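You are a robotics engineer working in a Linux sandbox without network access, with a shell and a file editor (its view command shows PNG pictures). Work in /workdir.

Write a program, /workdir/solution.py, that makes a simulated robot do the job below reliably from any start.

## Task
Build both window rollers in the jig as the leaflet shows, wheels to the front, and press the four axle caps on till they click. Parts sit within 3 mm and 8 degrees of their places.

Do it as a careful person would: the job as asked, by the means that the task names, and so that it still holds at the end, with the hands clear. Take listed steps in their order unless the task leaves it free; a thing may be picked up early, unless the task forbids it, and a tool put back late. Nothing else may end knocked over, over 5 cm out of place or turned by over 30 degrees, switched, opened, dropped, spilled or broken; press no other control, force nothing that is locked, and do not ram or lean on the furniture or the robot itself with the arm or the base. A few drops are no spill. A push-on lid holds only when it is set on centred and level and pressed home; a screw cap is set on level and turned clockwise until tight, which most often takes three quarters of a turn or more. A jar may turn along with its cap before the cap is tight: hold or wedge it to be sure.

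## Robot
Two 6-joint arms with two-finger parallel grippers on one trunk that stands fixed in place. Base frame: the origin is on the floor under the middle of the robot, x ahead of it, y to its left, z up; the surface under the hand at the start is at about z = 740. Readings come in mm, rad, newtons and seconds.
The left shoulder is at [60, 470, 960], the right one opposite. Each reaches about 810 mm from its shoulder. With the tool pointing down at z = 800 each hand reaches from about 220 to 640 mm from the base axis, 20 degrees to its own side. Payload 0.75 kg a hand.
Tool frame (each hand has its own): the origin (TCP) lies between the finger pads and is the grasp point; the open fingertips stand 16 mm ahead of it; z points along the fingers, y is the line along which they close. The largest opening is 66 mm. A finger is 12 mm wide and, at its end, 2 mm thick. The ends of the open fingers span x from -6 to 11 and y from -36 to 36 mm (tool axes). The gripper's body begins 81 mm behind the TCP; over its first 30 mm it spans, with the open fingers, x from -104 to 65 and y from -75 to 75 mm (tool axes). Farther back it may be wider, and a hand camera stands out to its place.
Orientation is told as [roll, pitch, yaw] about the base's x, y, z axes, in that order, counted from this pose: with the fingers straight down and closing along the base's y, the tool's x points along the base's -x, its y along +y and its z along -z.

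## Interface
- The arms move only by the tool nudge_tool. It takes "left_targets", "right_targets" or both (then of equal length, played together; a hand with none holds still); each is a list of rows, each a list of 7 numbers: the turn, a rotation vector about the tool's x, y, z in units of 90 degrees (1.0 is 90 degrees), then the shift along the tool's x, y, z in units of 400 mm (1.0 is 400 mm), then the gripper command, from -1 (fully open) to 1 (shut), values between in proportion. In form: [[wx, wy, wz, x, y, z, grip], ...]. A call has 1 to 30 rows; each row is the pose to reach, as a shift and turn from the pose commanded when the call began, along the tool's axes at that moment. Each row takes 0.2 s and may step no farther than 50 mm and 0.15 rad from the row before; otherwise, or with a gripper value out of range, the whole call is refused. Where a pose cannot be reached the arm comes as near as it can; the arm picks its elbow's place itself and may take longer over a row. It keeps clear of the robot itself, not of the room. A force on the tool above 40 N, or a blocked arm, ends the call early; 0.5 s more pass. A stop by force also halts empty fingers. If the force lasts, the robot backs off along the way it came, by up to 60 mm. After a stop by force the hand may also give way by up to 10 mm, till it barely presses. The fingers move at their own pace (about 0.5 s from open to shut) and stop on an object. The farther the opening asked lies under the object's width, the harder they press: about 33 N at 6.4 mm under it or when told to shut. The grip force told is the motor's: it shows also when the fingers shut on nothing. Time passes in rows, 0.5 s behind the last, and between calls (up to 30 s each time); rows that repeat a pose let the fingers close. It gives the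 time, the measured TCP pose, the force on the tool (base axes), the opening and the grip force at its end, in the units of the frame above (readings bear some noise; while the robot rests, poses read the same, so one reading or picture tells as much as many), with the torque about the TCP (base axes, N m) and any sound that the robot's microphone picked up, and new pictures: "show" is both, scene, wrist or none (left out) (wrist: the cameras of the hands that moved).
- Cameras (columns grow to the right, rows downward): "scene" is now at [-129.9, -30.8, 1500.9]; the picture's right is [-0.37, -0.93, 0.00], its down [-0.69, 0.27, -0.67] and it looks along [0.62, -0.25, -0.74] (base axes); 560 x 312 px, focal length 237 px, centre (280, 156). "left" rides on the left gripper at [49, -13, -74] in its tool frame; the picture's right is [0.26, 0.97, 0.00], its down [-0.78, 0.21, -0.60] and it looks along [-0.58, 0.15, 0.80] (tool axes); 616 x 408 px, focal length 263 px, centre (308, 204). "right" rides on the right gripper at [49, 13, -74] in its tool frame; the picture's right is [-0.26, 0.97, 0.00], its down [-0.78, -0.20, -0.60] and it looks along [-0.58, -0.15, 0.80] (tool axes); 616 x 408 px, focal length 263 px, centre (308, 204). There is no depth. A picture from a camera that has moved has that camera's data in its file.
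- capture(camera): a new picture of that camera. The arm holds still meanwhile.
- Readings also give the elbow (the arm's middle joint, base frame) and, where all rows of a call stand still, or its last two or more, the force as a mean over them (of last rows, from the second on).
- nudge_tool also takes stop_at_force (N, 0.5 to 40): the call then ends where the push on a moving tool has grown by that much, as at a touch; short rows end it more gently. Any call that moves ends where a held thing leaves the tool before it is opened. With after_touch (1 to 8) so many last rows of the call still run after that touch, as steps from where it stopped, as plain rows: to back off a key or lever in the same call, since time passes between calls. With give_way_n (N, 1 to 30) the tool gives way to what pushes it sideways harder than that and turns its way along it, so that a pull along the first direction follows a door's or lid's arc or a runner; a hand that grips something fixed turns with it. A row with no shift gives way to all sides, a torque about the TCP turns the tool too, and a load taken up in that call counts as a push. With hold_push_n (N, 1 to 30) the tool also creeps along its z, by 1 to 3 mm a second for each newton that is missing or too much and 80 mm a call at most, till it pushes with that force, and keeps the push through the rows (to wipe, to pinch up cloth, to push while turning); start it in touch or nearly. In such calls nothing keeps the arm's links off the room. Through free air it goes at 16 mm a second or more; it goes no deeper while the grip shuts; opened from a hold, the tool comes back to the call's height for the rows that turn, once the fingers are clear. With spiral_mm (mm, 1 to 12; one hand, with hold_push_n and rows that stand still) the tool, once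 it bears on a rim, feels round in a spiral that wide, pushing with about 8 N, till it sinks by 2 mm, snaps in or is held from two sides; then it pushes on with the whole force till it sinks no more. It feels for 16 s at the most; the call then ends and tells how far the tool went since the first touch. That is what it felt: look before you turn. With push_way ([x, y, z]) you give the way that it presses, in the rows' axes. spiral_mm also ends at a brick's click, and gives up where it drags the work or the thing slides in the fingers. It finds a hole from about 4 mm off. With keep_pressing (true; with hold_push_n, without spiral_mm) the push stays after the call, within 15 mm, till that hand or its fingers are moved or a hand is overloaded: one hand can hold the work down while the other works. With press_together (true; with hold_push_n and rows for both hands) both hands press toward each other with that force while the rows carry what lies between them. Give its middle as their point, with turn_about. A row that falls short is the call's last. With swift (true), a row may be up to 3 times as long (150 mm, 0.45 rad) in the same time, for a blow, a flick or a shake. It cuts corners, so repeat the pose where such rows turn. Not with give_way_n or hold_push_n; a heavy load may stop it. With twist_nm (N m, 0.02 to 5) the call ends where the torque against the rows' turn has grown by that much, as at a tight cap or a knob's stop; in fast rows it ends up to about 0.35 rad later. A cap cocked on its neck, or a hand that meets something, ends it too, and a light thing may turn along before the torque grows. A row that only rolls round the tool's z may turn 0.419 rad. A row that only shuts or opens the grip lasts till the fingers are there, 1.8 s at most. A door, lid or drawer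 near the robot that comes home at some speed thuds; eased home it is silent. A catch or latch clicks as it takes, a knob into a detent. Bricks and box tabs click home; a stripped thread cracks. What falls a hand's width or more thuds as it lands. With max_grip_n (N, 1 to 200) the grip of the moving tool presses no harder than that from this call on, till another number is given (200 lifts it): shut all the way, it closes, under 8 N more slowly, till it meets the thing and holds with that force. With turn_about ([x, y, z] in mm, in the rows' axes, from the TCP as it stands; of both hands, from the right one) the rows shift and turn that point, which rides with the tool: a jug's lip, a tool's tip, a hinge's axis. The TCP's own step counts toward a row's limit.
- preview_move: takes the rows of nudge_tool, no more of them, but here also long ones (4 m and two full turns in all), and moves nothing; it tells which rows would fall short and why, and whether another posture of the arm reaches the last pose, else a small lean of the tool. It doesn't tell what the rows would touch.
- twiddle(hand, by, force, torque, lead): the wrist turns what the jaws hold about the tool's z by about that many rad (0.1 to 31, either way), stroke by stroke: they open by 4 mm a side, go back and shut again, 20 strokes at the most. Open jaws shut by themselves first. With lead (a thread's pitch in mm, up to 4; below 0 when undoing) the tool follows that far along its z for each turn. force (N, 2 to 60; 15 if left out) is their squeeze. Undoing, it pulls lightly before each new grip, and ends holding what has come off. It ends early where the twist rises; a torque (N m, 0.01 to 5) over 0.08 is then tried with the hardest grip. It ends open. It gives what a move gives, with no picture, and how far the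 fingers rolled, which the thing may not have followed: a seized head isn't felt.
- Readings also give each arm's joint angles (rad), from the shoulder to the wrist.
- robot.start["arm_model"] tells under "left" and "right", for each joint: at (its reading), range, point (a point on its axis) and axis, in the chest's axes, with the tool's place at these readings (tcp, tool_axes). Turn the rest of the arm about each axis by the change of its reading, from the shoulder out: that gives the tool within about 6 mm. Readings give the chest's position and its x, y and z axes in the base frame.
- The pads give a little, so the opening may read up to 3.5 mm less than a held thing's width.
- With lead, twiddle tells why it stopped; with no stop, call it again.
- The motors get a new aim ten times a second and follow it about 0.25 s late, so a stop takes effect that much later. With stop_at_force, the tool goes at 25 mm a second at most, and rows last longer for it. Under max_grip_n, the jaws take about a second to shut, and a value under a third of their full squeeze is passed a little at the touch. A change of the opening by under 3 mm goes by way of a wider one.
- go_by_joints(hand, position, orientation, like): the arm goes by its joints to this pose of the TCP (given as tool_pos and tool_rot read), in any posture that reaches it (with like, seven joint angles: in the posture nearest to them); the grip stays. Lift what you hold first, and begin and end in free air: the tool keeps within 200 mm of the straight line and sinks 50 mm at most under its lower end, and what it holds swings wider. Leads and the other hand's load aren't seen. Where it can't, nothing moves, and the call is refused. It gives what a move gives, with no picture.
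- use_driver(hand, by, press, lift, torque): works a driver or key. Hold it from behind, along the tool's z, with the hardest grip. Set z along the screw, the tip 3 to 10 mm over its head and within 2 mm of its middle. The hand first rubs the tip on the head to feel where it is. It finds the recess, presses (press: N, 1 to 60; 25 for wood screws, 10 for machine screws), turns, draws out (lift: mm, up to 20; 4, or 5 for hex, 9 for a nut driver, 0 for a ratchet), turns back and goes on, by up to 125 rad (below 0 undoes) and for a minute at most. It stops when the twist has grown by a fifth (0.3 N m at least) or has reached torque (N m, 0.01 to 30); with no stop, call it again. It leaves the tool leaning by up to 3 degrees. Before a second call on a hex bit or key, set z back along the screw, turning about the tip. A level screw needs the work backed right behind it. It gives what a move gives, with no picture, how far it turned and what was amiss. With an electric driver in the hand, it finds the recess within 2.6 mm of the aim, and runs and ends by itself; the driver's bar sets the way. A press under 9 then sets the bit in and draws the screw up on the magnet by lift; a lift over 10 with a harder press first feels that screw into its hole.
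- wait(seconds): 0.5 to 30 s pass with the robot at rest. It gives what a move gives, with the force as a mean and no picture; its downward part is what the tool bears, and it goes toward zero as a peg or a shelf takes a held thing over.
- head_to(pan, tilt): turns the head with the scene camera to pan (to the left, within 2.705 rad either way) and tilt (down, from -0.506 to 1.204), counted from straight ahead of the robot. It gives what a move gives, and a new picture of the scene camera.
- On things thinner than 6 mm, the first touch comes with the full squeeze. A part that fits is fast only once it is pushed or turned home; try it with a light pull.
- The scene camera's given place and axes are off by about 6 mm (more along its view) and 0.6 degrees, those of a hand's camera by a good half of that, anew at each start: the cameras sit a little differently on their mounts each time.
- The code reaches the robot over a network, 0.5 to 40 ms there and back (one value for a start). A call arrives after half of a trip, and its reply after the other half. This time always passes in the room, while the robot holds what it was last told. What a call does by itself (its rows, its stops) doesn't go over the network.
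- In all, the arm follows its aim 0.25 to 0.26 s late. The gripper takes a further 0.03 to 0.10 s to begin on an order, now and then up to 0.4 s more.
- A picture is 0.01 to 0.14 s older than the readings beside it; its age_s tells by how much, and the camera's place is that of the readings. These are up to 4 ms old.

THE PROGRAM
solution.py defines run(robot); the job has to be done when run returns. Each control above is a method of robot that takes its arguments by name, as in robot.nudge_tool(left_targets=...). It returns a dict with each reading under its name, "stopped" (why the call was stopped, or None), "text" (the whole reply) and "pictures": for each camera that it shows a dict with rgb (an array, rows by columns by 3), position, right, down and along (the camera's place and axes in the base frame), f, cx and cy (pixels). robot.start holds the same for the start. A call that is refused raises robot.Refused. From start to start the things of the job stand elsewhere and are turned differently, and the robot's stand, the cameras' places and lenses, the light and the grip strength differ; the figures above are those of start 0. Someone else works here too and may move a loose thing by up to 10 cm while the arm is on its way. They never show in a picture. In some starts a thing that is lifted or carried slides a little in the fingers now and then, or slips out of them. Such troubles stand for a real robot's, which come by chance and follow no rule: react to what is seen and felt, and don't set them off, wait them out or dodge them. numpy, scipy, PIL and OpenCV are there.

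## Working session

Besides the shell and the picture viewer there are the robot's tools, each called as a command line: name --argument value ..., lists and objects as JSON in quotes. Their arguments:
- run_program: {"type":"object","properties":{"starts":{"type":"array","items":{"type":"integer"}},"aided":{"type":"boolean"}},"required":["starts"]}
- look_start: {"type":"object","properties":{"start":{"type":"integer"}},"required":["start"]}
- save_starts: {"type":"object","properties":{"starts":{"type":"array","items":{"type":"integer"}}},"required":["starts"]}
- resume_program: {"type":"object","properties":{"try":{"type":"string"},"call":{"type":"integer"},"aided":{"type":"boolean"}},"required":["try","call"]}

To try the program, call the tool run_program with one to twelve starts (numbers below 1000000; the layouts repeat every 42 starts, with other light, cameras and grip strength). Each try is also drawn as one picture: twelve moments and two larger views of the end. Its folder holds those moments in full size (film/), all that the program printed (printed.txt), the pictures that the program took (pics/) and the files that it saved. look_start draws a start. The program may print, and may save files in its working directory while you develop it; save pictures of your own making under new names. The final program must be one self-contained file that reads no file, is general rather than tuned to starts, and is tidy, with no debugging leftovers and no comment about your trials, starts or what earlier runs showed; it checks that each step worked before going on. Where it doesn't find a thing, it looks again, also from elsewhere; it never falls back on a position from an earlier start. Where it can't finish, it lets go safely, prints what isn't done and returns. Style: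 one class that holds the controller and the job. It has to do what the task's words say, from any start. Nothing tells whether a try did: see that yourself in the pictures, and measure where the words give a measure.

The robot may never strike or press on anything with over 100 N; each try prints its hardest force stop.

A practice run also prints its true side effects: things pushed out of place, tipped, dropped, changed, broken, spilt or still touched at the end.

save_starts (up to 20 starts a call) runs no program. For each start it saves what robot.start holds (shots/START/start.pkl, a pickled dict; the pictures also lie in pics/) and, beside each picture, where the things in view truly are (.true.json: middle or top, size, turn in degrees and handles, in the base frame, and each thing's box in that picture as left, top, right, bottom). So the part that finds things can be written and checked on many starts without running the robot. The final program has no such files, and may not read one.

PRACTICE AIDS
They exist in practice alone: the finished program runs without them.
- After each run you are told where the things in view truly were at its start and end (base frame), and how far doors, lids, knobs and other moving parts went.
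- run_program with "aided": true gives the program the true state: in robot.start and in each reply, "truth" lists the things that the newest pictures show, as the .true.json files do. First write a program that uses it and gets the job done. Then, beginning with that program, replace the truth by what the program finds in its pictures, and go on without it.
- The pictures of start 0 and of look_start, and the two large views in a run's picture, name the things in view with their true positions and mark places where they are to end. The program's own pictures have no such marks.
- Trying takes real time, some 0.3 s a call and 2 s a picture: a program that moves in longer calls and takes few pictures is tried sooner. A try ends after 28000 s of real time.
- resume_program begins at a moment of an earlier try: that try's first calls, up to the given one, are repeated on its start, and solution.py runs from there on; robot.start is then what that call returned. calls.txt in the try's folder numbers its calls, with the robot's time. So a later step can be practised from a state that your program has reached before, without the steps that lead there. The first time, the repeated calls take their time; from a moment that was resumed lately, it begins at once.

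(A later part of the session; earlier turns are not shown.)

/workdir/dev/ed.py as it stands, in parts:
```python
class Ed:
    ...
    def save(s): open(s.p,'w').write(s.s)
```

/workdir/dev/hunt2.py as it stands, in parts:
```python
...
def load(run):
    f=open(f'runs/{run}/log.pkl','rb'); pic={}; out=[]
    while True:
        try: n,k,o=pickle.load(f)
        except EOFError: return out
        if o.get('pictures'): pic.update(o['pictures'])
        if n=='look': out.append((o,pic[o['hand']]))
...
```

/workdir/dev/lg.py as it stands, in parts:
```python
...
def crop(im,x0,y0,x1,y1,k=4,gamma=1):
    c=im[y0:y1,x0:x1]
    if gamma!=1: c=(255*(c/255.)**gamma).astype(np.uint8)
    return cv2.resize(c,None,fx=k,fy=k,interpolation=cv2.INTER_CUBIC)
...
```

run_program --starts '[521,522,523,524,525,526,527,528,529,530,531,532]'

```text
start 521: the program ran to its end; ended at 833 s after 445 calls; force stops 0; side effects: none; picture: runs/036_start521/film.png
truly, at the start (base frame, mm): roller housing middle [541.0, 212.0, 753.0], turned -81.0 degrees; red spacer middle [287.0, -50.0, 745.0], turned -51.0 degrees; gold cover plate middle [550.0, -262.0, 749.0], turned -87.0 degrees; nylon wheel middle [309.0, 34.0, 745.0], turned 78.0 degrees; nylon wheel middle [392.0, 71.0, 745.0], turned 111.0 degrees; roller housing middle [465.0, 182.0, 753.0], turned 98.0 degrees; red spacer middle [301.0, 205.0, 745.0], turned 86.0 degrees; gold cover plate middle [445.0, -279.0, 749.0], turned 100.0 degrees; nylon wheel middle [406.0, 180.0, 745.0], turned 75.0 degrees; nylon wheel middle [293.0, 96.0, 745.0], turned 121.0 degrees; black axle cap middle [361.0, -192.0, 746.0], turned 82.0 degrees; black axle cap middle [281.0, -245.0, 746.0], turned 70.0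 degrees; black axle cap middle [312.0, -205.0, 746.0], turned -178.0 degrees; clear filter housing middle [440.0, 304.0, 802.0], turned 90.0 degrees; clear filter housing middle [388.0, 389.0, 802.0], turned 90.0 degrees; swan neck spout middle [300.0, 377.0, 810.0], turned -90.0 degrees
truly, at the end (base frame, mm): roller housing middle [519.0, -55.0, 769.0], turned -90.0 degrees; red spacer middle [515.0, -55.0, 765.0], turned 90.0 degrees; gold cover plate middle [518.0, -55.0, 780.0], turned -90.0 degrees; nylon wheel middle [444.0, -24.0, 765.0], turned 71.0 degrees; nylon wheel middle [512.0, -86.0, 765.0], turned 83.0 degrees; roller housing middle [451.0, -55.0, 769.0], turned -90.0 degrees; red spacer middle [447.0, -55.0, 765.0], turned -90.0 degrees; gold cover plate middle [450.0, -55.0, 780.0], turned -90.0 degrees; nylon wheel middle [511.0, -24.0, 765.0], turned -44.0 degrees; nylon wheel middle [444.0, -86.0, 765.0], turned 91.0 degrees; black axle cap middle [444.0, -86.0, 780.0], turned -56.0 degrees; black axle cap middle [444.0, -24.0, 780.0], turned -54.0 degrees; clear filter housing middle [388.0, 389.0, 802.0], turned 90.0 degrees; swan neck spout middle [300.0, 377.0, 810.0], turned -90.0 degrees; grey inlet elbow middle [313.0, 517.0, 755.0], turned -75.0 degrees; red flow knob middle [386.0, 499.0, 750.0], turned -90.0 degrees
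Both rollers are built.

start 522: the program ran to its end; ended at 960 s after 503 calls; force stops 0; side effects: none; picture: runs/036_start522/film.png
truly, at the start (base frame, mm): roller housing middle [366.0, -13.0, 753.0], turned -107.0 degrees; red spacer middle [605.0, 191.0, 745.0], turned 58.0 degrees; gold cover plate middle [572.0, -227.0, 749.0], turned -97.0 degrees; nylon wheel middle [476.0, 214.0, 745.0], turned 100.0 degrees; nylon wheel middle [433.0, 89.0, 745.0], turned 59.0 degrees; roller housing middle [534.0, 117.0, 753.0], turned -119.0 degrees; red spacer middle [397.0, -118.0, 745.0], turned 38.0 degrees; gold cover plate middle [479.0, -265.0, 749.0], turned -88.0 degrees; nylon wheel middle [416.0, 254.0, 745.0], turned -19.0 degrees; nylon wheel middle [338.0, 109.0, 745.0], turned 95.0 degrees; black axle cap middle [428.0, -203.0, 746.0], turned -116.0 degrees; black axle cap middle [436.0, -241.0, 746.0], turned 129.0 degrees; black axle cap middle [355.0, -105.0, 746.0], turned 175.0 degrees; black axle cap middle [330.0, -277.0, 746.0], turned 110.0 degrees; clear filter housing middle [490.0, 304.0, 802.0], turned 90.0 degrees; swan neck spout middle [350.0, 377.0, 810.0], turned -90.0 degrees
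truly, at the end (base frame, mm): roller housing middle [501.0, -55.0, 769.0], turned -90.0 degrees; red spacer middle [566.0, -55.0, 765.0], turned 90.0 degrees; gold cover plate middle [501.0, -55.0, 780.0], turned -90.0 degrees; nylon wheel middle [493.0, -86.0, 765.0], turned -5.0 degrees; gold cover plate middle [569.0, -54.0, 780.0], turned -90.0 degrees; nylon wheel middle [494.0, -24.0, 765.0], turned 78.0 degrees; black axle cap middle [494.0, -86.0, 780.0], turned 110.0 degrees; black axle cap middle [494.0, -24.0, 780.0], turned -52.0 degrees; swan neck spout middle [350.0, 377.0, 810.0], turned -90.0 degrees; clear filter housing middle [438.0, 389.0, 802.0], turned 90.0 degrees; grey inlet elbow middle [363.0, 517.0, 755.0], turned -75.0 degrees; red flow knob middle [436.0, 499.0, 750.0], turned -90.0 degrees; clear filter housing middle [490.0, 304.0, 802.0], turned 90.0 degrees; orange sealing ring middle [361.0, 630.0, 743.0], turned 90.0 degrees; clear filter housing middle [565.0, 372.0, 802.0], turned 90.0 degrees; water filter base middle [545.0, 560.0, 767.0], turned -90.0 degrees
That did not work: the right arm was stopped: stopped in row 12 (right hand): the held thing left the tool; the commanded pose is now the measured one
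Both rollers are built.

start 523: the program ran to its end; ended at 956 s after 502 calls; force stops 0; side effects: none; picture: runs/036_start523/film.png
truly, at the start (base frame, mm): roller housing middle [523.0, 212.0, 753.0], turned 85.0 degrees; red spacer middle [356.0, -68.0, 745.0], turned 44.0 degrees; gold cover plate middle [484.0, -234.0, 749.0], turned -34.0 degrees; nylon wheel middle [384.0, 250.0, 745.0], turned 93.0 degrees; nylon wheel middle [373.0, 44.0, 745.0], turned -150.0 degrees; roller housing middle [457.0, 233.0, 753.0], turned 95.0 degrees; red spacer middle [283.0, -108.0, 745.0], turned 7.0 degrees; gold cover plate middle [489.0, -155.0, 749.0], turned 176.0 degrees; nylon wheel middle [359.0, 188.0, 745.0], turned 81.0 degrees; nylon wheel middle [343.0, 102.0, 745.0], turned 65.0 degrees; black axle cap middle [391.0, -163.0, 746.0], turned 126.0 degrees; black axle cap middle [379.0, -216.0, 746.0], turned 86.0 degrees; black axle cap middle [286.0, -219.0, 746.0], turned 104.0 degrees; clear filter housing middle [440.0, 354.0, 802.0], turned 90.0 degrees; roller leaflet middle [654.0, 14.0, 883.0], turned -91.0 degrees; clear filter housing middle [388.0, 439.0, 802.0], turned 90.0 degrees
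truly, at the end (base frame, mm): roller housing middle [519.0, -5.0, 769.0], turned -90.0 degrees; red spacer middle [516.0, -5.0, 765.0], turned 90.0 degrees; gold cover plate middle [452.0, -4.0, 780.0], turned -89.0 degrees; nylon wheel middle [444.0, -35.0, 765.0], turned -132.0 degrees; nylon wheel middle [512.0, -36.0, 765.0], turned -164.0 degrees; roller housing middle [451.0, -4.0, 769.0], turned -90.0 degrees; gold cover plate middle [518.0, -5.0, 780.0], turned -90.0 degrees; nylon wheel middle [512.0, 26.0, 765.0], turned -54.0 degrees; nylon wheel middle [444.0, 27.0, 765.0], turned -146.0 degrees; black axle cap middle [444.0, 27.0, 780.0], turned -62.0 degrees; black axle cap middle [444.0, -35.0, 780.0], turned -9.0 degrees; black axle cap middle [512.0, 26.0, 780.0], turned -109.0 degrees; clear filter housing middle [388.0, 439.0, 802.0], turned 90.0 degrees; swan neck spout middle [300.0, 427.0, 810.0], turned -90.0 degrees; clear filter housing middle [440.0, 354.0, 802.0], turned 90.0 degrees; grey inlet elbow middle [313.0, 567.0, 755.0], turned -75.0 degrees
That did not work: a wheel is not where it was seen
Both rollers are built.

start 524: the program ran to its end; ended at 956 s after 504 calls; force stops 0; side effects: none; picture: runs/036_start524/film.png
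truly, at the start (base frame, mm): roller housing middle [615.0, 260.0, 753.0], turned 92.0 degrees; red spacer middle [363.0, -98.0, 745.0], turned 172.0 degrees; gold cover plate middle [583.0, -210.0, 749.0], turned 96.0 degrees; nylon wheel middle [518.0, 113.0, 745.0], turned 89.0 degrees; nylon wheel middle [413.0, 51.0, 745.0], turned 120.0 degrees; roller housing middle [518.0, 197.0, 753.0], turned 129.0 degrees; red spacer middle [400.0, -263.0, 745.0], turned 101.0 degrees; gold cover plate middle [514.0, -188.0, 749.0], turned -80.0 degrees; nylon wheel middle [365.0, 219.0, 745.0], turned 74.0 degrees; nylon wheel middle [399.0, 157.0, 745.0], turned 69.0 degrees; black axle cap middle [421.0, -23.0, 746.0], turned -104.0 degrees; black axle cap middle [409.0, -108.0, 746.0], turned 91.0 degrees; black axle cap middle [457.0, -198.0, 746.0], turned -117.0 degrees; black axle cap middle [449.0, -157.0, 746.0], turned 124.0 degrees; clear filter housing middle [490.0, 354.0, 802.0], turned 90.0 degrees; clear filter housing middle [438.0, 439.0, 802.0], turned 90.0 degrees
truly, at the end (base frame, mm): roller housing middle [568.0, -4.0, 769.0], turned -90.0 degrees; gold cover plate middle [568.0, -4.0, 780.0], turned -90.0 degrees; nylon wheel middle [493.0, -36.0, 765.0], turned 117.0 degrees; nylon wheel middle [561.0, -35.0, 765.0], turned 103.0 degrees; roller housing middle [501.0, -5.0, 769.0], turned -90.0 degrees; gold cover plate middle [500.0, -5.0, 780.0], turned -90.0 degrees; nylon wheel middle [562.0, 27.0, 765.0], turned -138.0 degrees; black axle cap middle [561.0, 27.0, 780.0], turned -60.0 degrees; black axle cap middle [494.0, -36.0, 780.0], turned -59.0 degrees; black axle cap middle [561.0, -35.0, 780.0], turned 32.0 degrees; black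 axle cap middle [494.0, 26.0, 780.0], turned -132.0 degrees; swan neck spout middle [350.0, 427.0, 810.0], turned -90.0 degrees; clear filter housing middle [438.0, 439.0, 802.0], turned 90.0 degrees; grey inlet elbow middle [363.0, 567.0, 755.0], turned -75.0 degrees; clear filter housing middle [490.0, 354.0, 802.0], turned 90.0 degrees; red flow knob middle [436.0, 549.0, 750.0], turned -90.0 degrees
Both rollers are built.

start 525: the program ran to its end; ended at 969 s after 507 calls; force stops 0; side effects: none; picture: runs/036_start525/film.png
truly, at the start (base frame, mm): roller housing middle [499.0, 214.0, 753.0], turned -97.0 degrees; red spacer middle [423.0, -35.0, 745.0], turned 48.0 degrees; gold cover plate middle [588.0, -197.0, 749.0], turned -85.0 degrees; nylon wheel middle [426.0, 258.0, 745.0], turned 95.0 degrees; nylon wheel middle [400.0, 101.0, 745.0], turned -144.0 degrees; roller housing middle [374.0, -93.0, 753.0], turned -173.0 degrees; red spacer middle [338.0, 87.0, 745.0], turned -31.0 degrees; gold cover plate middle [493.0, -173.0, 749.0], turned -59.0 degrees; nylon wheel middle [425.0, 198.0, 745.0], turned 124.0 degrees; nylon wheel middle [354.0, 196.0, 745.0], turned 68.0 degrees; black axle cap middle [322.0, -46.0, 746.0], turned -71.0 degrees; black axle cap middle [412.0, -178.0, 746.0], turned 55.0 degrees; black axle cap middle [377.0, -157.0, 746.0], turned 35.0 degrees; black axle cap middle [374.0, -274.0, 746.0], turned 94.0 degrees; clear filter housing middle [490.0, 354.0, 802.0], turned 90.0 degrees; swan neck spout middle [350.0, 427.0, 810.0], turned -90.0 degrees
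truly, at the end (base frame, mm): gold cover plate middle [570.0, -5.0, 780.0], turned -90.0 degrees; nylon wheel middle [494.0, -35.0, 765.0], turned -68.0 degrees; nylon wheel middle [563.0, -35.0, 765.0], turned -161.0 degrees; roller housing middle [501.0, -4.0, 769.0], turned -90.0 degrees; gold cover plate middle [501.0, -4.0, 780.0], turned -90.0 degrees; nylon wheel middle [494.0, 27.0, 765.0], turned -101.0 degrees; nylon wheel middle [562.0, 27.0, 765.0], turned -144.0 degrees; black axle cap middle [562.0, 27.0, 780.0], turned -13.0 degrees; black axle cap middle [494.0, 27.0, 780.0], turned -167.0 degrees; black axle cap middle [494.0, -35.0, 780.0], turned 167.0 degrees; black axle cap middle [562.0, -35.0, 780.0], turned -116.0 degrees; swan neck spout middle [350.0, 427.0, 810.0], turned -90.0 degrees; clear filter housing middle [438.0, 439.0, 802.0], turned 90.0 degrees; grey inlet elbow middle [363.0, 567.0, 755.0], turned -75.0 degrees; clear filter housing middle [490.0, 354.0, 802.0], turned 90.0 degrees; red flow knob middle [436.0, 549.0, 750.0], turned -90.0 degrees
Both rollers are built.

start 526: the program ran to its end; ended at 832 s after 453 calls; force stops 0; side effects: none; picture: runs/036_start526/film.png
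truly, at the start (base frame, mm): roller housing middle [533.0, 142.0, 753.0], turned -100.0 degrees; red spacer middle [374.0, 52.0, 745.0], turned 91.0 degrees; gold cover plate middle [515.0, -210.0, 749.0], turned -94.0 degrees; nylon wheel middle [389.0, 111.0, 745.0], turned 109.0 degrees; nylon wheel middle [319.0, 79.0, 745.0], turned 116.0 degrees; roller housing middle [476.0, 251.0, 753.0], turned 8.0 degrees; red spacer middle [322.0, -83.0, 745.0], turned -6.0 degrees; gold cover plate middle [455.0, -185.0, 749.0], turned -99.0 degrees; nylon wheel middle [358.0, 214.0, 745.0], turned 78.0 degrees; nylon wheel middle [286.0, 161.0, 745.0], turned 75.0 degrees; black axle cap middle [378.0, -78.0, 746.0], turned 55.0 degrees; black axle cap middle [374.0, -170.0, 746.0], turned 164.0 degrees; black axle cap middle [359.0, -243.0, 746.0], turned -76.0 degrees; black axle cap middle [308.0, -197.0, 746.0], turned 118.0 degrees; clear filter housing middle [440.0, 354.0, 802.0], turned 90.0 degrees; roller leaflet middle [657.0, -4.0, 883.0], turned -90.0 degrees
truly, at the end (base frame, mm): roller housing middle [519.0, -5.0, 769.0], turned -90.0 degrees; red spacer middle [448.0, -5.0, 765.0], turned 89.0 degrees; gold cover plate middle [451.0, -4.0, 780.0], turned -90.0 degrees; nylon wheel middle [511.0, -36.0, 765.0], turned -162.0 degrees; roller housing middle [451.0, -5.0, 769.0], turned -90.0 degrees; red spacer middle [516.0, -5.0, 765.0], turned -90.0 degrees; gold cover plate middle [519.0, -5.0, 780.0], turned -90.0 degrees; nylon wheel middle [444.0, 26.0, 765.0], turned -146.0 degrees; nylon wheel middle [445.0, -36.0, 765.0], turned -138.0 degrees; black axle cap middle [444.0, -36.0, 780.0], turned -79.0 degrees; black axle cap middle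 [444.0, 26.0, 780.0], turned 43.0 degrees; clear filter housing middle [388.0, 439.0, 802.0], turned 90.0 degrees; swan neck spout middle [300.0, 427.0, 810.0], turned -90.0 degrees; clear filter housing middle [440.0, 354.0, 802.0], turned 90.0 degrees; clear filter housing middle [515.0, 422.0, 802.0], turned 90.0 degrees; grey inlet elbow middle [313.0, 567.0, 755.0], turned -75.0 degrees
Both rollers are built.

start 527: the program ran to its end; ended at 820 s after 431 calls; force stops 0; side effects: none; picture: runs/036_start527/film.png
truly, at the start (base frame, mm): roller housing middle [473.0, 252.0, 753.0], turned -89.0 degrees; red spacer middle [274.0, -152.0, 745.0], turned 145.0 degrees; gold cover plate middle [465.0, -148.0, 749.0], turned -93.0 degrees; nylon wheel middle [331.0, 150.0, 745.0], turned 22.0 degrees; nylon wheel middle [383.0, 208.0, 745.0], turned 112.0 degrees; roller housing middle [366.0, 50.0, 753.0], turned -93.0 degrees; red spacer middle [281.0, 68.0, 745.0], turned 13.0 degrees; gold cover plate middle [268.0, -52.0, 749.0], turned 95.0 degrees; nylon wheel middle [376.0, 339.0, 745.0], turned 128.0 degrees; nylon wheel middle [358.0, 263.0, 745.0], turned 94.0 degrees; black axle cap middle [400.0, -103.0, 746.0], turned 129.0 degrees; black axle cap middle [382.0, -66.0, 746.0], turned 177.0 degrees; black axle cap middle [323.0, -124.0, 746.0], turned 66.0 degrees; black axle cap middle [275.0, -200.0, 746.0], turned 110.0 degrees; clear filter housing middle [440.0, 405.0, 802.0], turned 90.0 degrees; clear filter housing middle [388.0, 490.0, 802.0], turned 90.0 degrees
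truly, at the end (base frame, mm): roller housing middle [519.0, 46.0, 769.0], turned -90.0 degrees; red spacer middle [516.0, 46.0, 765.0], turned -90.0 degrees; gold cover plate middle [451.0, 46.0, 780.0], turned -90.0 degrees; nylon wheel middle [443.0, 76.0, 765.0], turned 171.0 degrees; nylon wheel middle [512.0, 77.0, 765.0], turned -129.0 degrees; roller housing middle [450.0, 45.0, 769.0], turned -90.0 degrees; gold cover plate middle [519.0, 46.0, 780.0], turned -90.0 degrees; nylon wheel middle [512.0, 15.0, 765.0], turned 55.0 degrees; nylon wheel middle [443.0, 14.0, 765.0], turned -145.0 degrees; black axle cap middle [443.0, 76.0, 780.0], turned -138.0 degrees; black axle cap middle [512.0, 77.0, 780.0], turned -169.0 degrees; black axle cap middle [512.0, 15.0, 780.0], turned 62.0 degrees; clear filter housing middle [388.0, 490.0, 802.0], turned 90.0 degrees; swan neck spout middle [300.0, 477.0, 810.0], turned -90.0 degrees; clear filter housing middle [440.0, 405.0, 802.0], turned 90.0 degrees; clear filter housing middle [515.0, 473.0, 802.0], turned 90.0 degrees
truly, parts that move: light switch rocker turns from -7 (shut) to 7 (open) degrees: 7 at the start, 7 to 7 on the way, 7 at the end
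That did not work: the wheel is not in the fingers
That did not work: a wheel is not where it was seen
Both rollers are built.

start 528: the program ran to its end; ended at 843 s after 442 calls; force stops 0; side effects: none; picture: runs/036_start528/film.png
truly, at the start (base frame, mm): roller housing middle [511.0, 250.0, 753.0], turned -91.0 degrees; red spacer middle [276.0, 76.0, 745.0], turned -11.0 degrees; gold cover plate middle [545.0, -153.0, 749.0], turned -82.0 degrees; nylon wheel middle [390.0, 264.0, 745.0], turned 89.0 degrees; nylon wheel middle [363.0, 197.0, 745.0], turned 101.0 degrees; roller housing middle [439.0, 209.0, 753.0], turned -91.0 degrees; red spacer middle [278.0, 258.0, 745.0], turned -75.0 degrees; gold cover plate middle [351.0, -33.0, 749.0], turned 139.0 degrees; nylon wheel middle [379.0, 312.0, 745.0], turned -96.0 degrees; nylon wheel middle [277.0, 146.0, 745.0], turned 80.0 degrees; black axle cap middle [446.0, -133.0, 746.0], turned 67.0 degrees; black axle cap middle [281.0, -111.0, 746.0], turned 70.0 degrees; black axle cap middle [345.0, -143.0, 746.0], turned -107.0 degrees; clear filter housing middle [440.0, 404.0, 802.0], turned 90.0 degrees; clear filter housing middle [388.0, 489.0, 802.0], turned 90.0 degrees; swan neck spout middle [300.0, 477.0, 810.0], turned -90.0 degrees
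truly, at the end (base frame, mm): roller housing middle [451.0, 45.0, 769.0], turned -90.0 degrees; gold cover plate middle [519.0, 46.0, 780.0], turned -90.0 degrees; nylon wheel middle [443.0, 14.0, 765.0], turned -79.0 degrees; gold cover plate middle [450.0, 45.0, 780.0], turned -90.0 degrees; nylon wheel middle [512.0, 15.0, 765.0], turned 114.0 degrees; nylon wheel middle [444.0, 76.0, 765.0], turned -40.0 degrees; black axle cap middle [444.0, 14.0, 780.0], turned -159.0 degrees; black axle cap middle [444.0, 76.0, 780.0], turned 82.0 degrees; black axle cap middle [512.0, 15.0, 780.0], turned -76.0 degrees; clear filter housing middle [388.0, 489.0, 802.0], turned 90.0 degrees; swan neck spout middle [300.0, 477.0, 810.0], turned -90.0 degrees; clear filter housing middle [440.0, 404.0, 802.0], turned 90.0 degrees; clear filter housing middle [515.0, 472.0, 802.0], turned 90.0 degrees; grey inlet elbow middle [313.0, 617.0, 755.0], turned -75.0 degrees; red flow knob middle [386.0, 599.0, 750.0], turned -90.0 degrees; water filter base middle [495.0, 660.0, 767.0], turned -90.0 degrees
truly, parts that move: light switch rocker turns from -7 (shut) to 7 (open) degrees: 7 at the start, 7 to 7 on the way, 7 at the end
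Both rollers are built.

start 529: the program ran to its end; ended at 882 s after 460 calls; force stops 0; side effects: none; picture: runs/036_start529/film.png
truly, at the start (base frame, mm): roller housing middle [580.0, 131.0, 753.0], turned -86.0 degrees; red spacer middle [355.0, -16.0, 745.0], turned -47.0 degrees; gold cover plate middle [582.0, -217.0, 749.0], turned -93.0 degrees; nylon wheel middle [420.0, 201.0, 745.0], turned 119.0 degrees; nylon wheel middle [338.0, 41.0, 745.0], turned 110.0 degrees; roller housing middle [475.0, 178.0, 753.0], turned -92.0 degrees; red spacer middle [438.0, -132.0, 745.0], turned 84.0 degrees; gold cover plate middle [497.0, -260.0, 749.0], turned -93.0 degrees; nylon wheel middle [412.0, 257.0, 745.0], turned 108.0 degrees; nylon wheel middle [416.0, 116.0, 745.0], turned -8.0 degrees; black axle cap middle [364.0, -110.0, 746.0], turned 93.0 degrees; black axle cap middle [411.0, -302.0, 746.0], turned 38.0 degrees; black axle cap middle [411.0, -182.0, 746.0], turned 94.0 degrees; black axle cap middle [330.0, -121.0, 746.0], turned -10.0 degrees; clear filter housing middle [490.0, 304.0, 802.0], turned 90.0 degrees; swan neck spout middle [350.0, 377.0, 810.0], turned -90.0 degrees
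truly, at the end (base frame, mm): red spacer middle [566.0, -55.0, 765.0], turned -90.0 degrees; gold cover plate middle [568.0, -55.0, 780.0], turned -90.0 degrees; nylon wheel middle [562.0, -86.0, 765.0], turned 74.0 degrees; nylon wheel middle [493.0, -23.0, 765.0], turned 94.0 degrees; gold cover plate middle [501.0, -55.0, 780.0], turned -90.0 degrees; black axle cap middle [562.0, -86.0, 780.0], turned -70.0 degrees; black axle cap middle [562.0, -24.0, 780.0], turned -162.0 degrees; black axle cap middle [494.0, -86.0, 780.0], turned -159.0 degrees; swan neck spout middle [350.0, 377.0, 810.0], turned -90.0 degrees; clear filter housing middle [438.0, 389.0, 802.0], turned 90.0 degrees; grey inlet elbow middle [363.0, 517.0, 755.0], turned -75.0 degrees; red flow knob middle [436.0, 499.0, 750.0], turned -90.0 degrees; clear filter housing middle [490.0, 304.0, 802.0], turned 90.0 degrees; orange sealing ring middle [361.0, 630.0, 743.0], turned 90.0 degrees; clear filter housing middle [565.0, 372.0, 802.0], turned 90.0 degrees; water filter base middle [545.0, 560.0, 767.0], turned -90.0 degrees
Both rollers are built.

start 530: the program ran to its end; ended at 899 s after 476 calls; force stops 0; side effects: none; picture: runs/036_start530/film.png
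truly, at the start (base frame, mm): roller housing middle [590.0, 55.0, 753.0], turned -86.0 degrees; red spacer middle [398.0, -176.0, 745.0], turned -92.0 degrees; gold cover plate middle [545.0, -312.0, 749.0], turned -68.0 degrees; nylon wheel middle [351.0, -1.0, 745.0], turned 50.0 degrees; nylon wheel middle [528.0, 98.0, 745.0], turned 90.0 degrees; roller housing middle [608.0, 171.0, 753.0], turned 155.0 degrees; red spacer middle [466.0, 84.0, 745.0], turned 40.0 degrees; gold cover plate middle [317.0, -319.0, 749.0], turned -100.0 degrees; nylon wheel middle [445.0, 147.0, 745.0], turned 71.0 degrees; nylon wheel middle [339.0, -66.0, 745.0], turned 104.0 degrees; black axle cap middle [358.0, -203.0, 746.0], turned 84.0 degrees; black axle cap middle [431.0, -308.0, 746.0], turned 64.0 degrees; black axle cap middle [473.0, -228.0, 746.0], turned 55.0 degrees; black axle cap middle [404.0, -359.0, 746.0], turned 128.0 degrees; clear filter housing middle [490.0, 254.0, 802.0], turned 90.0 degrees; clear filter housing middle [438.0, 339.0, 802.0], turned 90.0 degrees
truly, at the end (base frame, mm): gold cover plate middle [501.0, -105.0, 780.0], turned -90.0 degrees; nylon wheel middle [493.0, -136.0, 765.0], turned 60.0 degrees; gold cover plate middle [570.0, -104.0, 780.0], turned -90.0 degrees; swan neck spout middle [350.0, 327.0, 810.0], turned -90.0 degrees; grey inlet elbow middle [363.0, 467.0, 755.0], turned -75.0 degrees; clear filter housing middle [438.0, 339.0, 802.0], turned 90.0 degrees; red flow knob middle [436.0, 449.0, 750.0], turned -90.0 degrees; orange sealing ring middle [361.0, 580.0, 743.0], turned 90.0 degrees; clear filter housing middle [490.0, 254.0, 802.0], turned 90.0 degrees; water filter base middle [545.0, 510.0, 767.0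], turned -90.0 degrees; clear filter housing middle [565.0, 322.0, 802.0], turned 90.0 degrees; filter leaflet middle [707.0, 510.0, 883.0], turned -90.0 degrees
That did not work: a wheel is not where it was seen
Both rollers are built.

start 531: the program ran to its end; ended at 1070 s after 548 calls; force stops 0; side effects: none; picture: runs/036_start531/film.png
truly, at the start (base frame, mm): roller housing middle [470.0, 24.0, 753.0], turned -141.0 degrees; red spacer middle [441.0, -116.0, 745.0], turned 71.0 degrees; gold cover plate middle [630.0, -245.0, 749.0], turned -93.0 degrees; nylon wheel middle [451.0, 199.0, 745.0], turned 89.0 degrees; nylon wheel middle [598.0, 120.0, 745.0], turned -59.0 degrees; roller housing middle [544.0, 167.0, 753.0], turned 88.0 degrees; red spacer middle [392.0, -140.0, 745.0], turned -73.0 degrees; gold cover plate middle [548.0, -212.0, 749.0], turned -126.0 degrees; nylon wheel middle [451.0, 278.0, 745.0], turned -43.0 degrees; nylon wheel middle [378.0, 96.0, 745.0], turned 111.0 degrees; black axle cap middle [447.0, -225.0, 746.0], turned 97.0 degrees; black axle cap middle [448.0, -192.0, 746.0], turned 85.0 degrees; black axle cap middle [468.0, -266.0, 746.0], turned 87.0 degrees; clear filter housing middle [540.0, 304.0, 802.0], turned 90.0 degrees; swan neck spout middle [400.0, 377.0, 810.0], turned -90.0 degrees; clear filter housing middle [488.0, 389.0, 802.0], turned 90.0 degrees
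truly, at the end (base frame, mm): roller housing middle [551.0, -55.0, 769.0], turned -90.0 degrees; red spacer middle [616.0, -54.0, 765.0], turned 90.0 degrees; gold cover plate middle [551.0, -55.0, 780.0], turned -90.0 degrees; nylon wheel middle [612.0, -24.0, 765.0], turned -14.0 degrees; red spacer middle [548.0, -54.0, 765.0], turned 90.0 degrees; gold cover plate middle [619.0, -54.0, 780.0], turned -90.0 degrees; nylon wheel middle [544.0, -86.0, 765.0], turned 82.0 degrees; black axle cap middle [544.0, -86.0, 780.0], turned -51.0 degrees; swan neck spout middle [400.0, 377.0, 810.0], turned -90.0 degrees; clear filter housing middle [488.0, 389.0, 802.0], turned 90.0 degrees; grey inlet elbow middle [413.0, 517.0, 755.0], turned -75.0 degrees; red flow knob middle [486.0, 499.0, 750.0], turned -90.0 degrees; orange sealing ring middle [411.0, 630.0, 743.0], turned 90.0 degrees; clear filter housing middle [540.0, 304.0, 802.0], turned 90.0 degrees; clear filter housing middle [615.0, 372.0, 802.0], turned 90.0 degrees; orange sealing ring middle [411.0, 722.0, 743.0], turned 90.0 degrees
That did not work: the left arm was stopped: stopped in row 1 (left hand): the held thing left the tool; the commanded pose is now the measured one
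That did not work: a housing is not where it was seen
That did not work: the right arm was stopped: stopped in row 8 (right hand): the held thing left the tool; the commanded pose is now the measured one
That did not work: the right arm was stopped: stopped in row 7 (right hand): the held thing left the tool; the commanded pose is now the measured one
Both rollers are built.

start 532: the program ran to its end; ended at 1027 s after 529 calls; force stops 0; side effects: none; picture: runs/036_start532/film.png
truly, at the start (base frame, mm): roller housing middle [683.0, 237.0, 753.0], turned 150.0 degrees; red spacer middle [468.0, -304.0, 745.0], turned 7.0 degrees; gold cover plate middle [637.0, -250.0, 749.0], turned -106.0 degrees; nylon wheel middle [560.0, 116.0, 745.0], turned 52.0 degrees; nylon wheel middle [482.0, 99.0, 745.0], turned 85.0 degrees; roller housing middle [438.0, 12.0, 753.0], turned 33.0 degrees; red spacer middle [464.0, -125.0, 745.0], turned 98.0 degrees; gold cover plate middle [573.0, -264.0, 749.0], turned -93.0 degrees; nylon wheel middle [435.0, 180.0, 745.0], turned 65.0 degrees; nylon wheel middle [523.0, 174.0, 745.0], turned -43.0 degrees; black axle cap middle [562.0, -169.0, 746.0], turned 76.0 degrees; black axle cap middle [489.0, -197.0, 746.0], turned 86.0 degrees; black axle cap middle [394.0, -100.0, 746.0], turned 65.0 degrees; black axle cap middle [418.0, -273.0, 746.0], turned -5.0 degrees; clear filter housing middle [540.0, 304.0, 802.0], turned 90.0 degrees; swan neck spout middle [400.0, 377.0, 810.0], turned -90.0 degrees
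truly, at the end (base frame, mm): roller housing middle [619.0, -55.0, 769.0], turned -90.0 degrees; gold cover plate middle [551.0, -54.0, 780.0], turned -90.0 degrees; nylon wheel middle [543.0, -86.0, 765.0], turned 7.0 degrees; roller housing middle [551.0, -55.0, 769.0], turned -90.0 degrees; red spacer middle [616.0, -55.0, 765.0], turned 90.0 degrees; gold cover plate middle [619.0, -55.0, 780.0], turned -90.0 degrees; nylon wheel middle [544.0, -24.0, 765.0], turned -39.0 degrees; nylon wheel middle [611.0, -24.0, 765.0], turned 48.0 degrees; black axle cap middle [544.0, -24.0, 780.0], turned 160.0 degrees; swan neck spout middle [400.0, 377.0, 810.0], turned -90.0 degrees; clear filter housing middle [488.0, 389.0, 802.0], turned 90.0 degrees; grey inlet elbow middle [413.0, 517.0, 755.0], turned -75.0 degrees; red flow knob middle [486.0, 499.0, 750.0], turned -90.0 degrees; orange sealing ring middle [411.0, 630.0, 743.0], turned 90.0 degrees; clear filter housing middle [540.0, 304.0, 802.0], turned 90.0 degrees; clear filter housing middle [615.0, 372.0, 802.0], turned 90.0 degrees
That did not work: a plate is not where it was seen
Both rollers are built.
```

```bash
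cd /workdir && ls runs/036_start521 runs/036_start521/film && ls runs/036_start521/pics | tail -12 && python -c "
from PIL import Image
import glob
for f in sorted(glob.glob('runs/036_start521/film/*'))[-3:]:
    try: print(f, Image.open(f).size)
    except Exception as e: print(f, e)
print(Image.open('runs/036_start521/film.png').size)
"
```

```text
runs/036_start521:
calls.txt
film
film.png
pics
printed.txt
solution.py

runs/036_start521/film:
00_0s.png
01_40s.png
02_75s.png
03_113s.png
04_145s.png
05_205s.png
06_259s.png
07_356s.png
08_444s.png
09_612s.png
10_716s.png
11_833s.png
470_right.json
470_right.png
478_right.json
478_right.png
482_right.json
482_right.png
484_right.json
484_right.png
486_right.json
486_right.png
494_right.json
494_right.png
runs/036_start521/film/09_612s.png (640, 400)
runs/036_start521/film/10_716s.png (640, 400)
runs/036_start521/film/11_833s.png (640, 400)
(1280, 1000)
```

View /workdir/runs/036_start530/film.png

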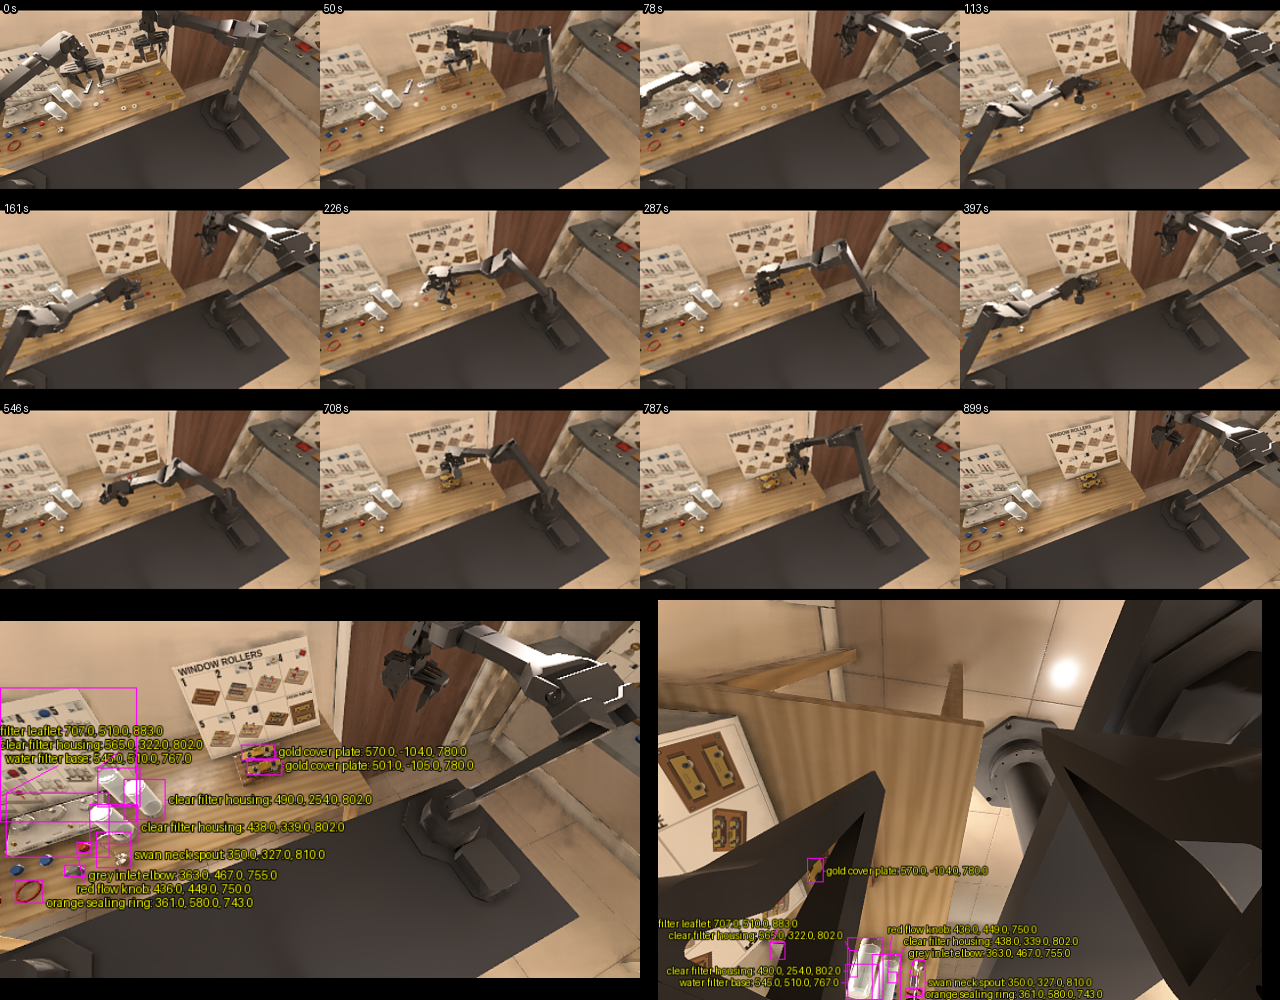

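```bash
cd /workdir && cat > dev/endmont.py <<'EOF'
import sys, glob, json, re
import numpy as np
from PIL import Image, ImageDraw
J={}
for p,ls in {(585,-54):(0,27,28,37),(485,46):(1,3,10,23,24,30,36,40),(585,-4):(2,16,32),(485,-54):(4,6,8,17,31),(535,-4):(5,20,21),(535,-54):(7,18,25,29),(535,-104):(9,26),(485,-4):(11,19,22),(585,46):(12,),(585,-104):(13,),(485,-104):(14,38),(535,46):(15,35,39,41),(535,96):(33,34)}.items():
    for l in ls: J[l]=p
run=sys.argv[1]
dirs=sorted(glob.glob(f'runs/{run}_start*'))
W=400;H=330
M=Image.new('RGB',(W*4,H*((len(dirs)+3)//4)))
for i,d in enumerate(dirs):
    s=int(d.split('start')[1])
    fs=sorted(f for f in glob.glob(d+'/pics/*.png') if 'scene' not in f)
    f=fs[-1]
    c=json.load(open(f[:-4]+'.json'))
    p=np.array([*J[s%42],775.])-np.array(c['position'])
    z=p@np.array(c['along']); u=c['cx']+c['f']*(p@np.array(c['right']))/z; v=c['cy']+c['f']*(p@np.array(c['down']))/z
    r=c['f']*85/z
    im=Image.open(f).convert('RGB').crop((int(u-r),int(v-r*H/W),int(u+r),int(v+r*H/W))).resize((W,H),Image.LANCZOS)
    ImageDraw.Draw(im).text((4,4),f'{s} {f.split("/")[-1]}',fill=(0,255,255))
    M.paste(im,(W*(i%4),H*(i//4)))
M.save('view/v.png')
EOF
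python dev/endmont.py 036; for d in runs/036_start*; do echo $d $(grep -c -i click $d/calls.txt); done; tail -5 runs/036_start530/calls.txt | cut -c1-200
```

```text
runs/036_start521 0
runs/036_start522 0
runs/036_start523 0
runs/036_start524 0
runs/036_start525 0
runs/036_start526 0
runs/036_start527 0
runs/036_start528 0
runs/036_start529 0
runs/036_start530 0
runs/036_start531 0
runs/036_start532 0
472 889.7 s nudge_tool
473 891.2 s nudge_tool
474 891.9 s nudge_tool
475 894.6 s nudge_tool
476 898.8 s nudge_tool
```

View /workdir/view/v.png

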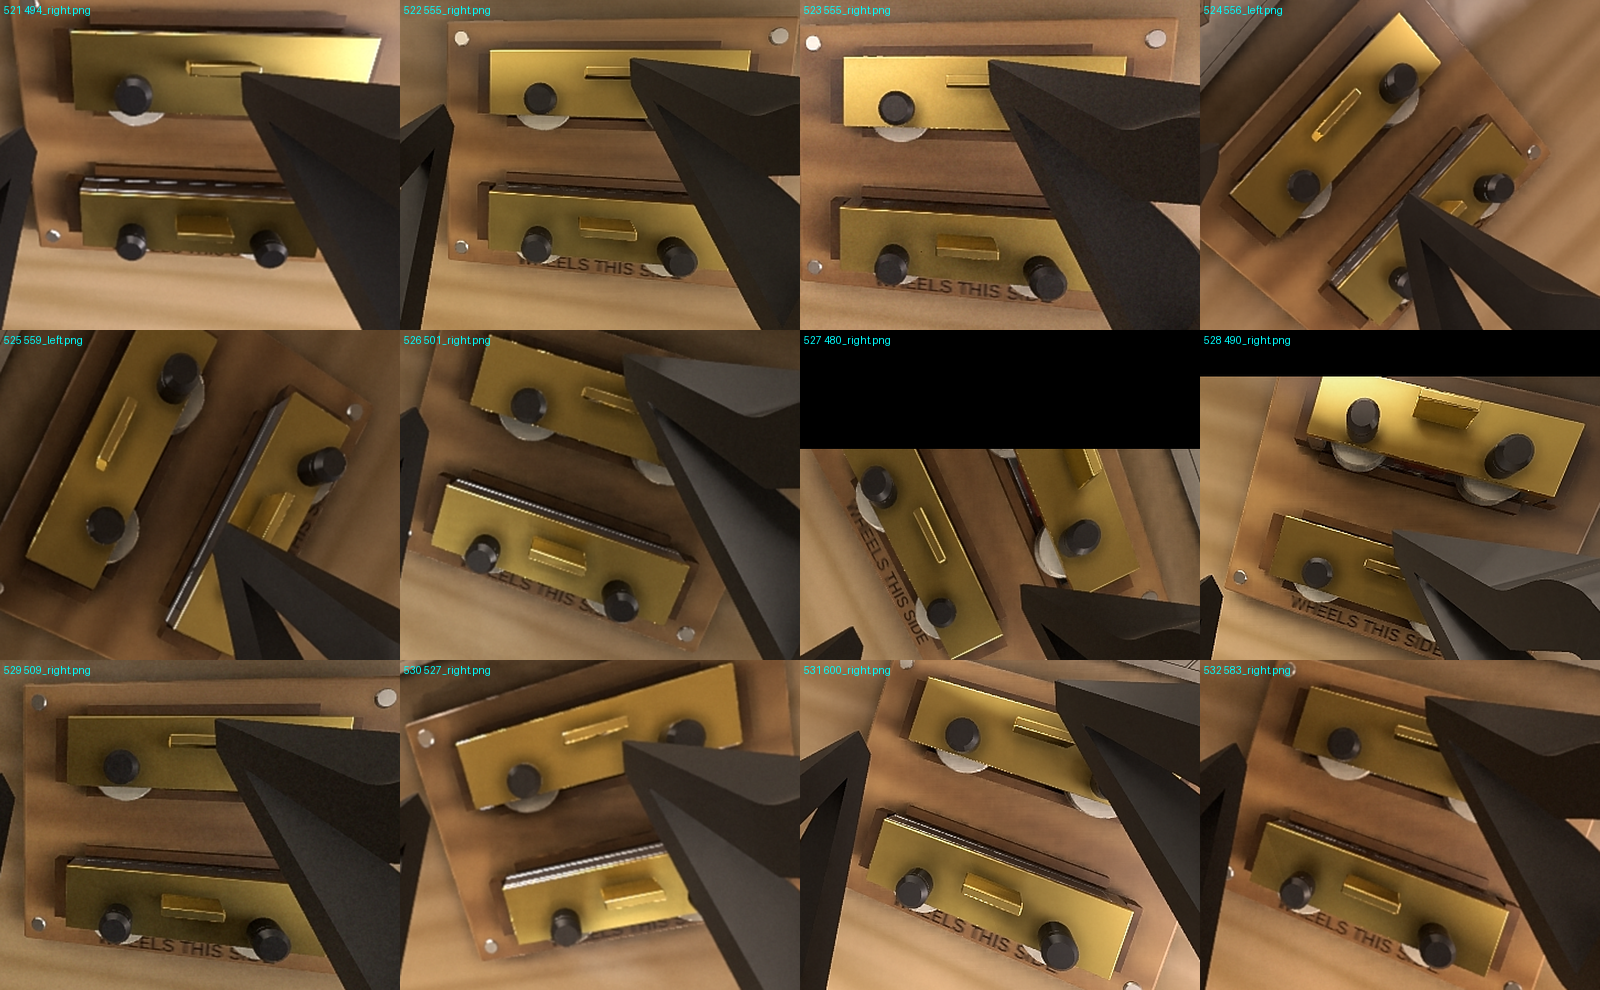

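```bash
cd /workdir && wc -l src/*.py && sed -n 1,30p solution.py && grep -n "^class \|^def " solution.py | wc -l && grep -n "^class " solution.py
```

```text
  156 src/find.py
  906 src/job.py
  221 src/kin.py
  148 src/plan.py
  135 src/shapes.py
  197 src/vision.py
 1763 total
"""Builds two window rollers in their jig, in the leaflet's order: housings, wheels, spacers, plates, caps.

The arms' readings are too coarse for this. So edge models of the things are matched in the hand cameras' pictures,
and a Kalman filter learns from each match both where the things are and by how much the arms err.

Lengths are in mm and angles in rad. A pose is a 4 x 4 matrix, a twist is a shift followed by a rotation vector, a
spread is a covariance (or a list of standard deviations), and q holds the six joint angles of an arm.
"""
import re
from types import SimpleNamespace

import cv2
import numpy as np
from scipy.spatial.transform import Rotation

TABLE = 740.0
DOWN, UP = np.diag([-1.0, 1.0, -1.0]), np.array([0.0, 0.0, 1.0])


# Poses.

def ramp(value, low, high):
    """Rises from 0 to 1 as the value goes from low to high."""
    return np.clip((value - low) / (high - low), 0, 1)


def about(axis, angle):
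    """The rotation about the x, y or z axis (0, 1 or 2) by one or many angles."""
    angle = np.asarray(angle, float)
    i, j = (axis + 1) % 3, (axis + 2) % 3
84
879:class RollerBuilder:
```

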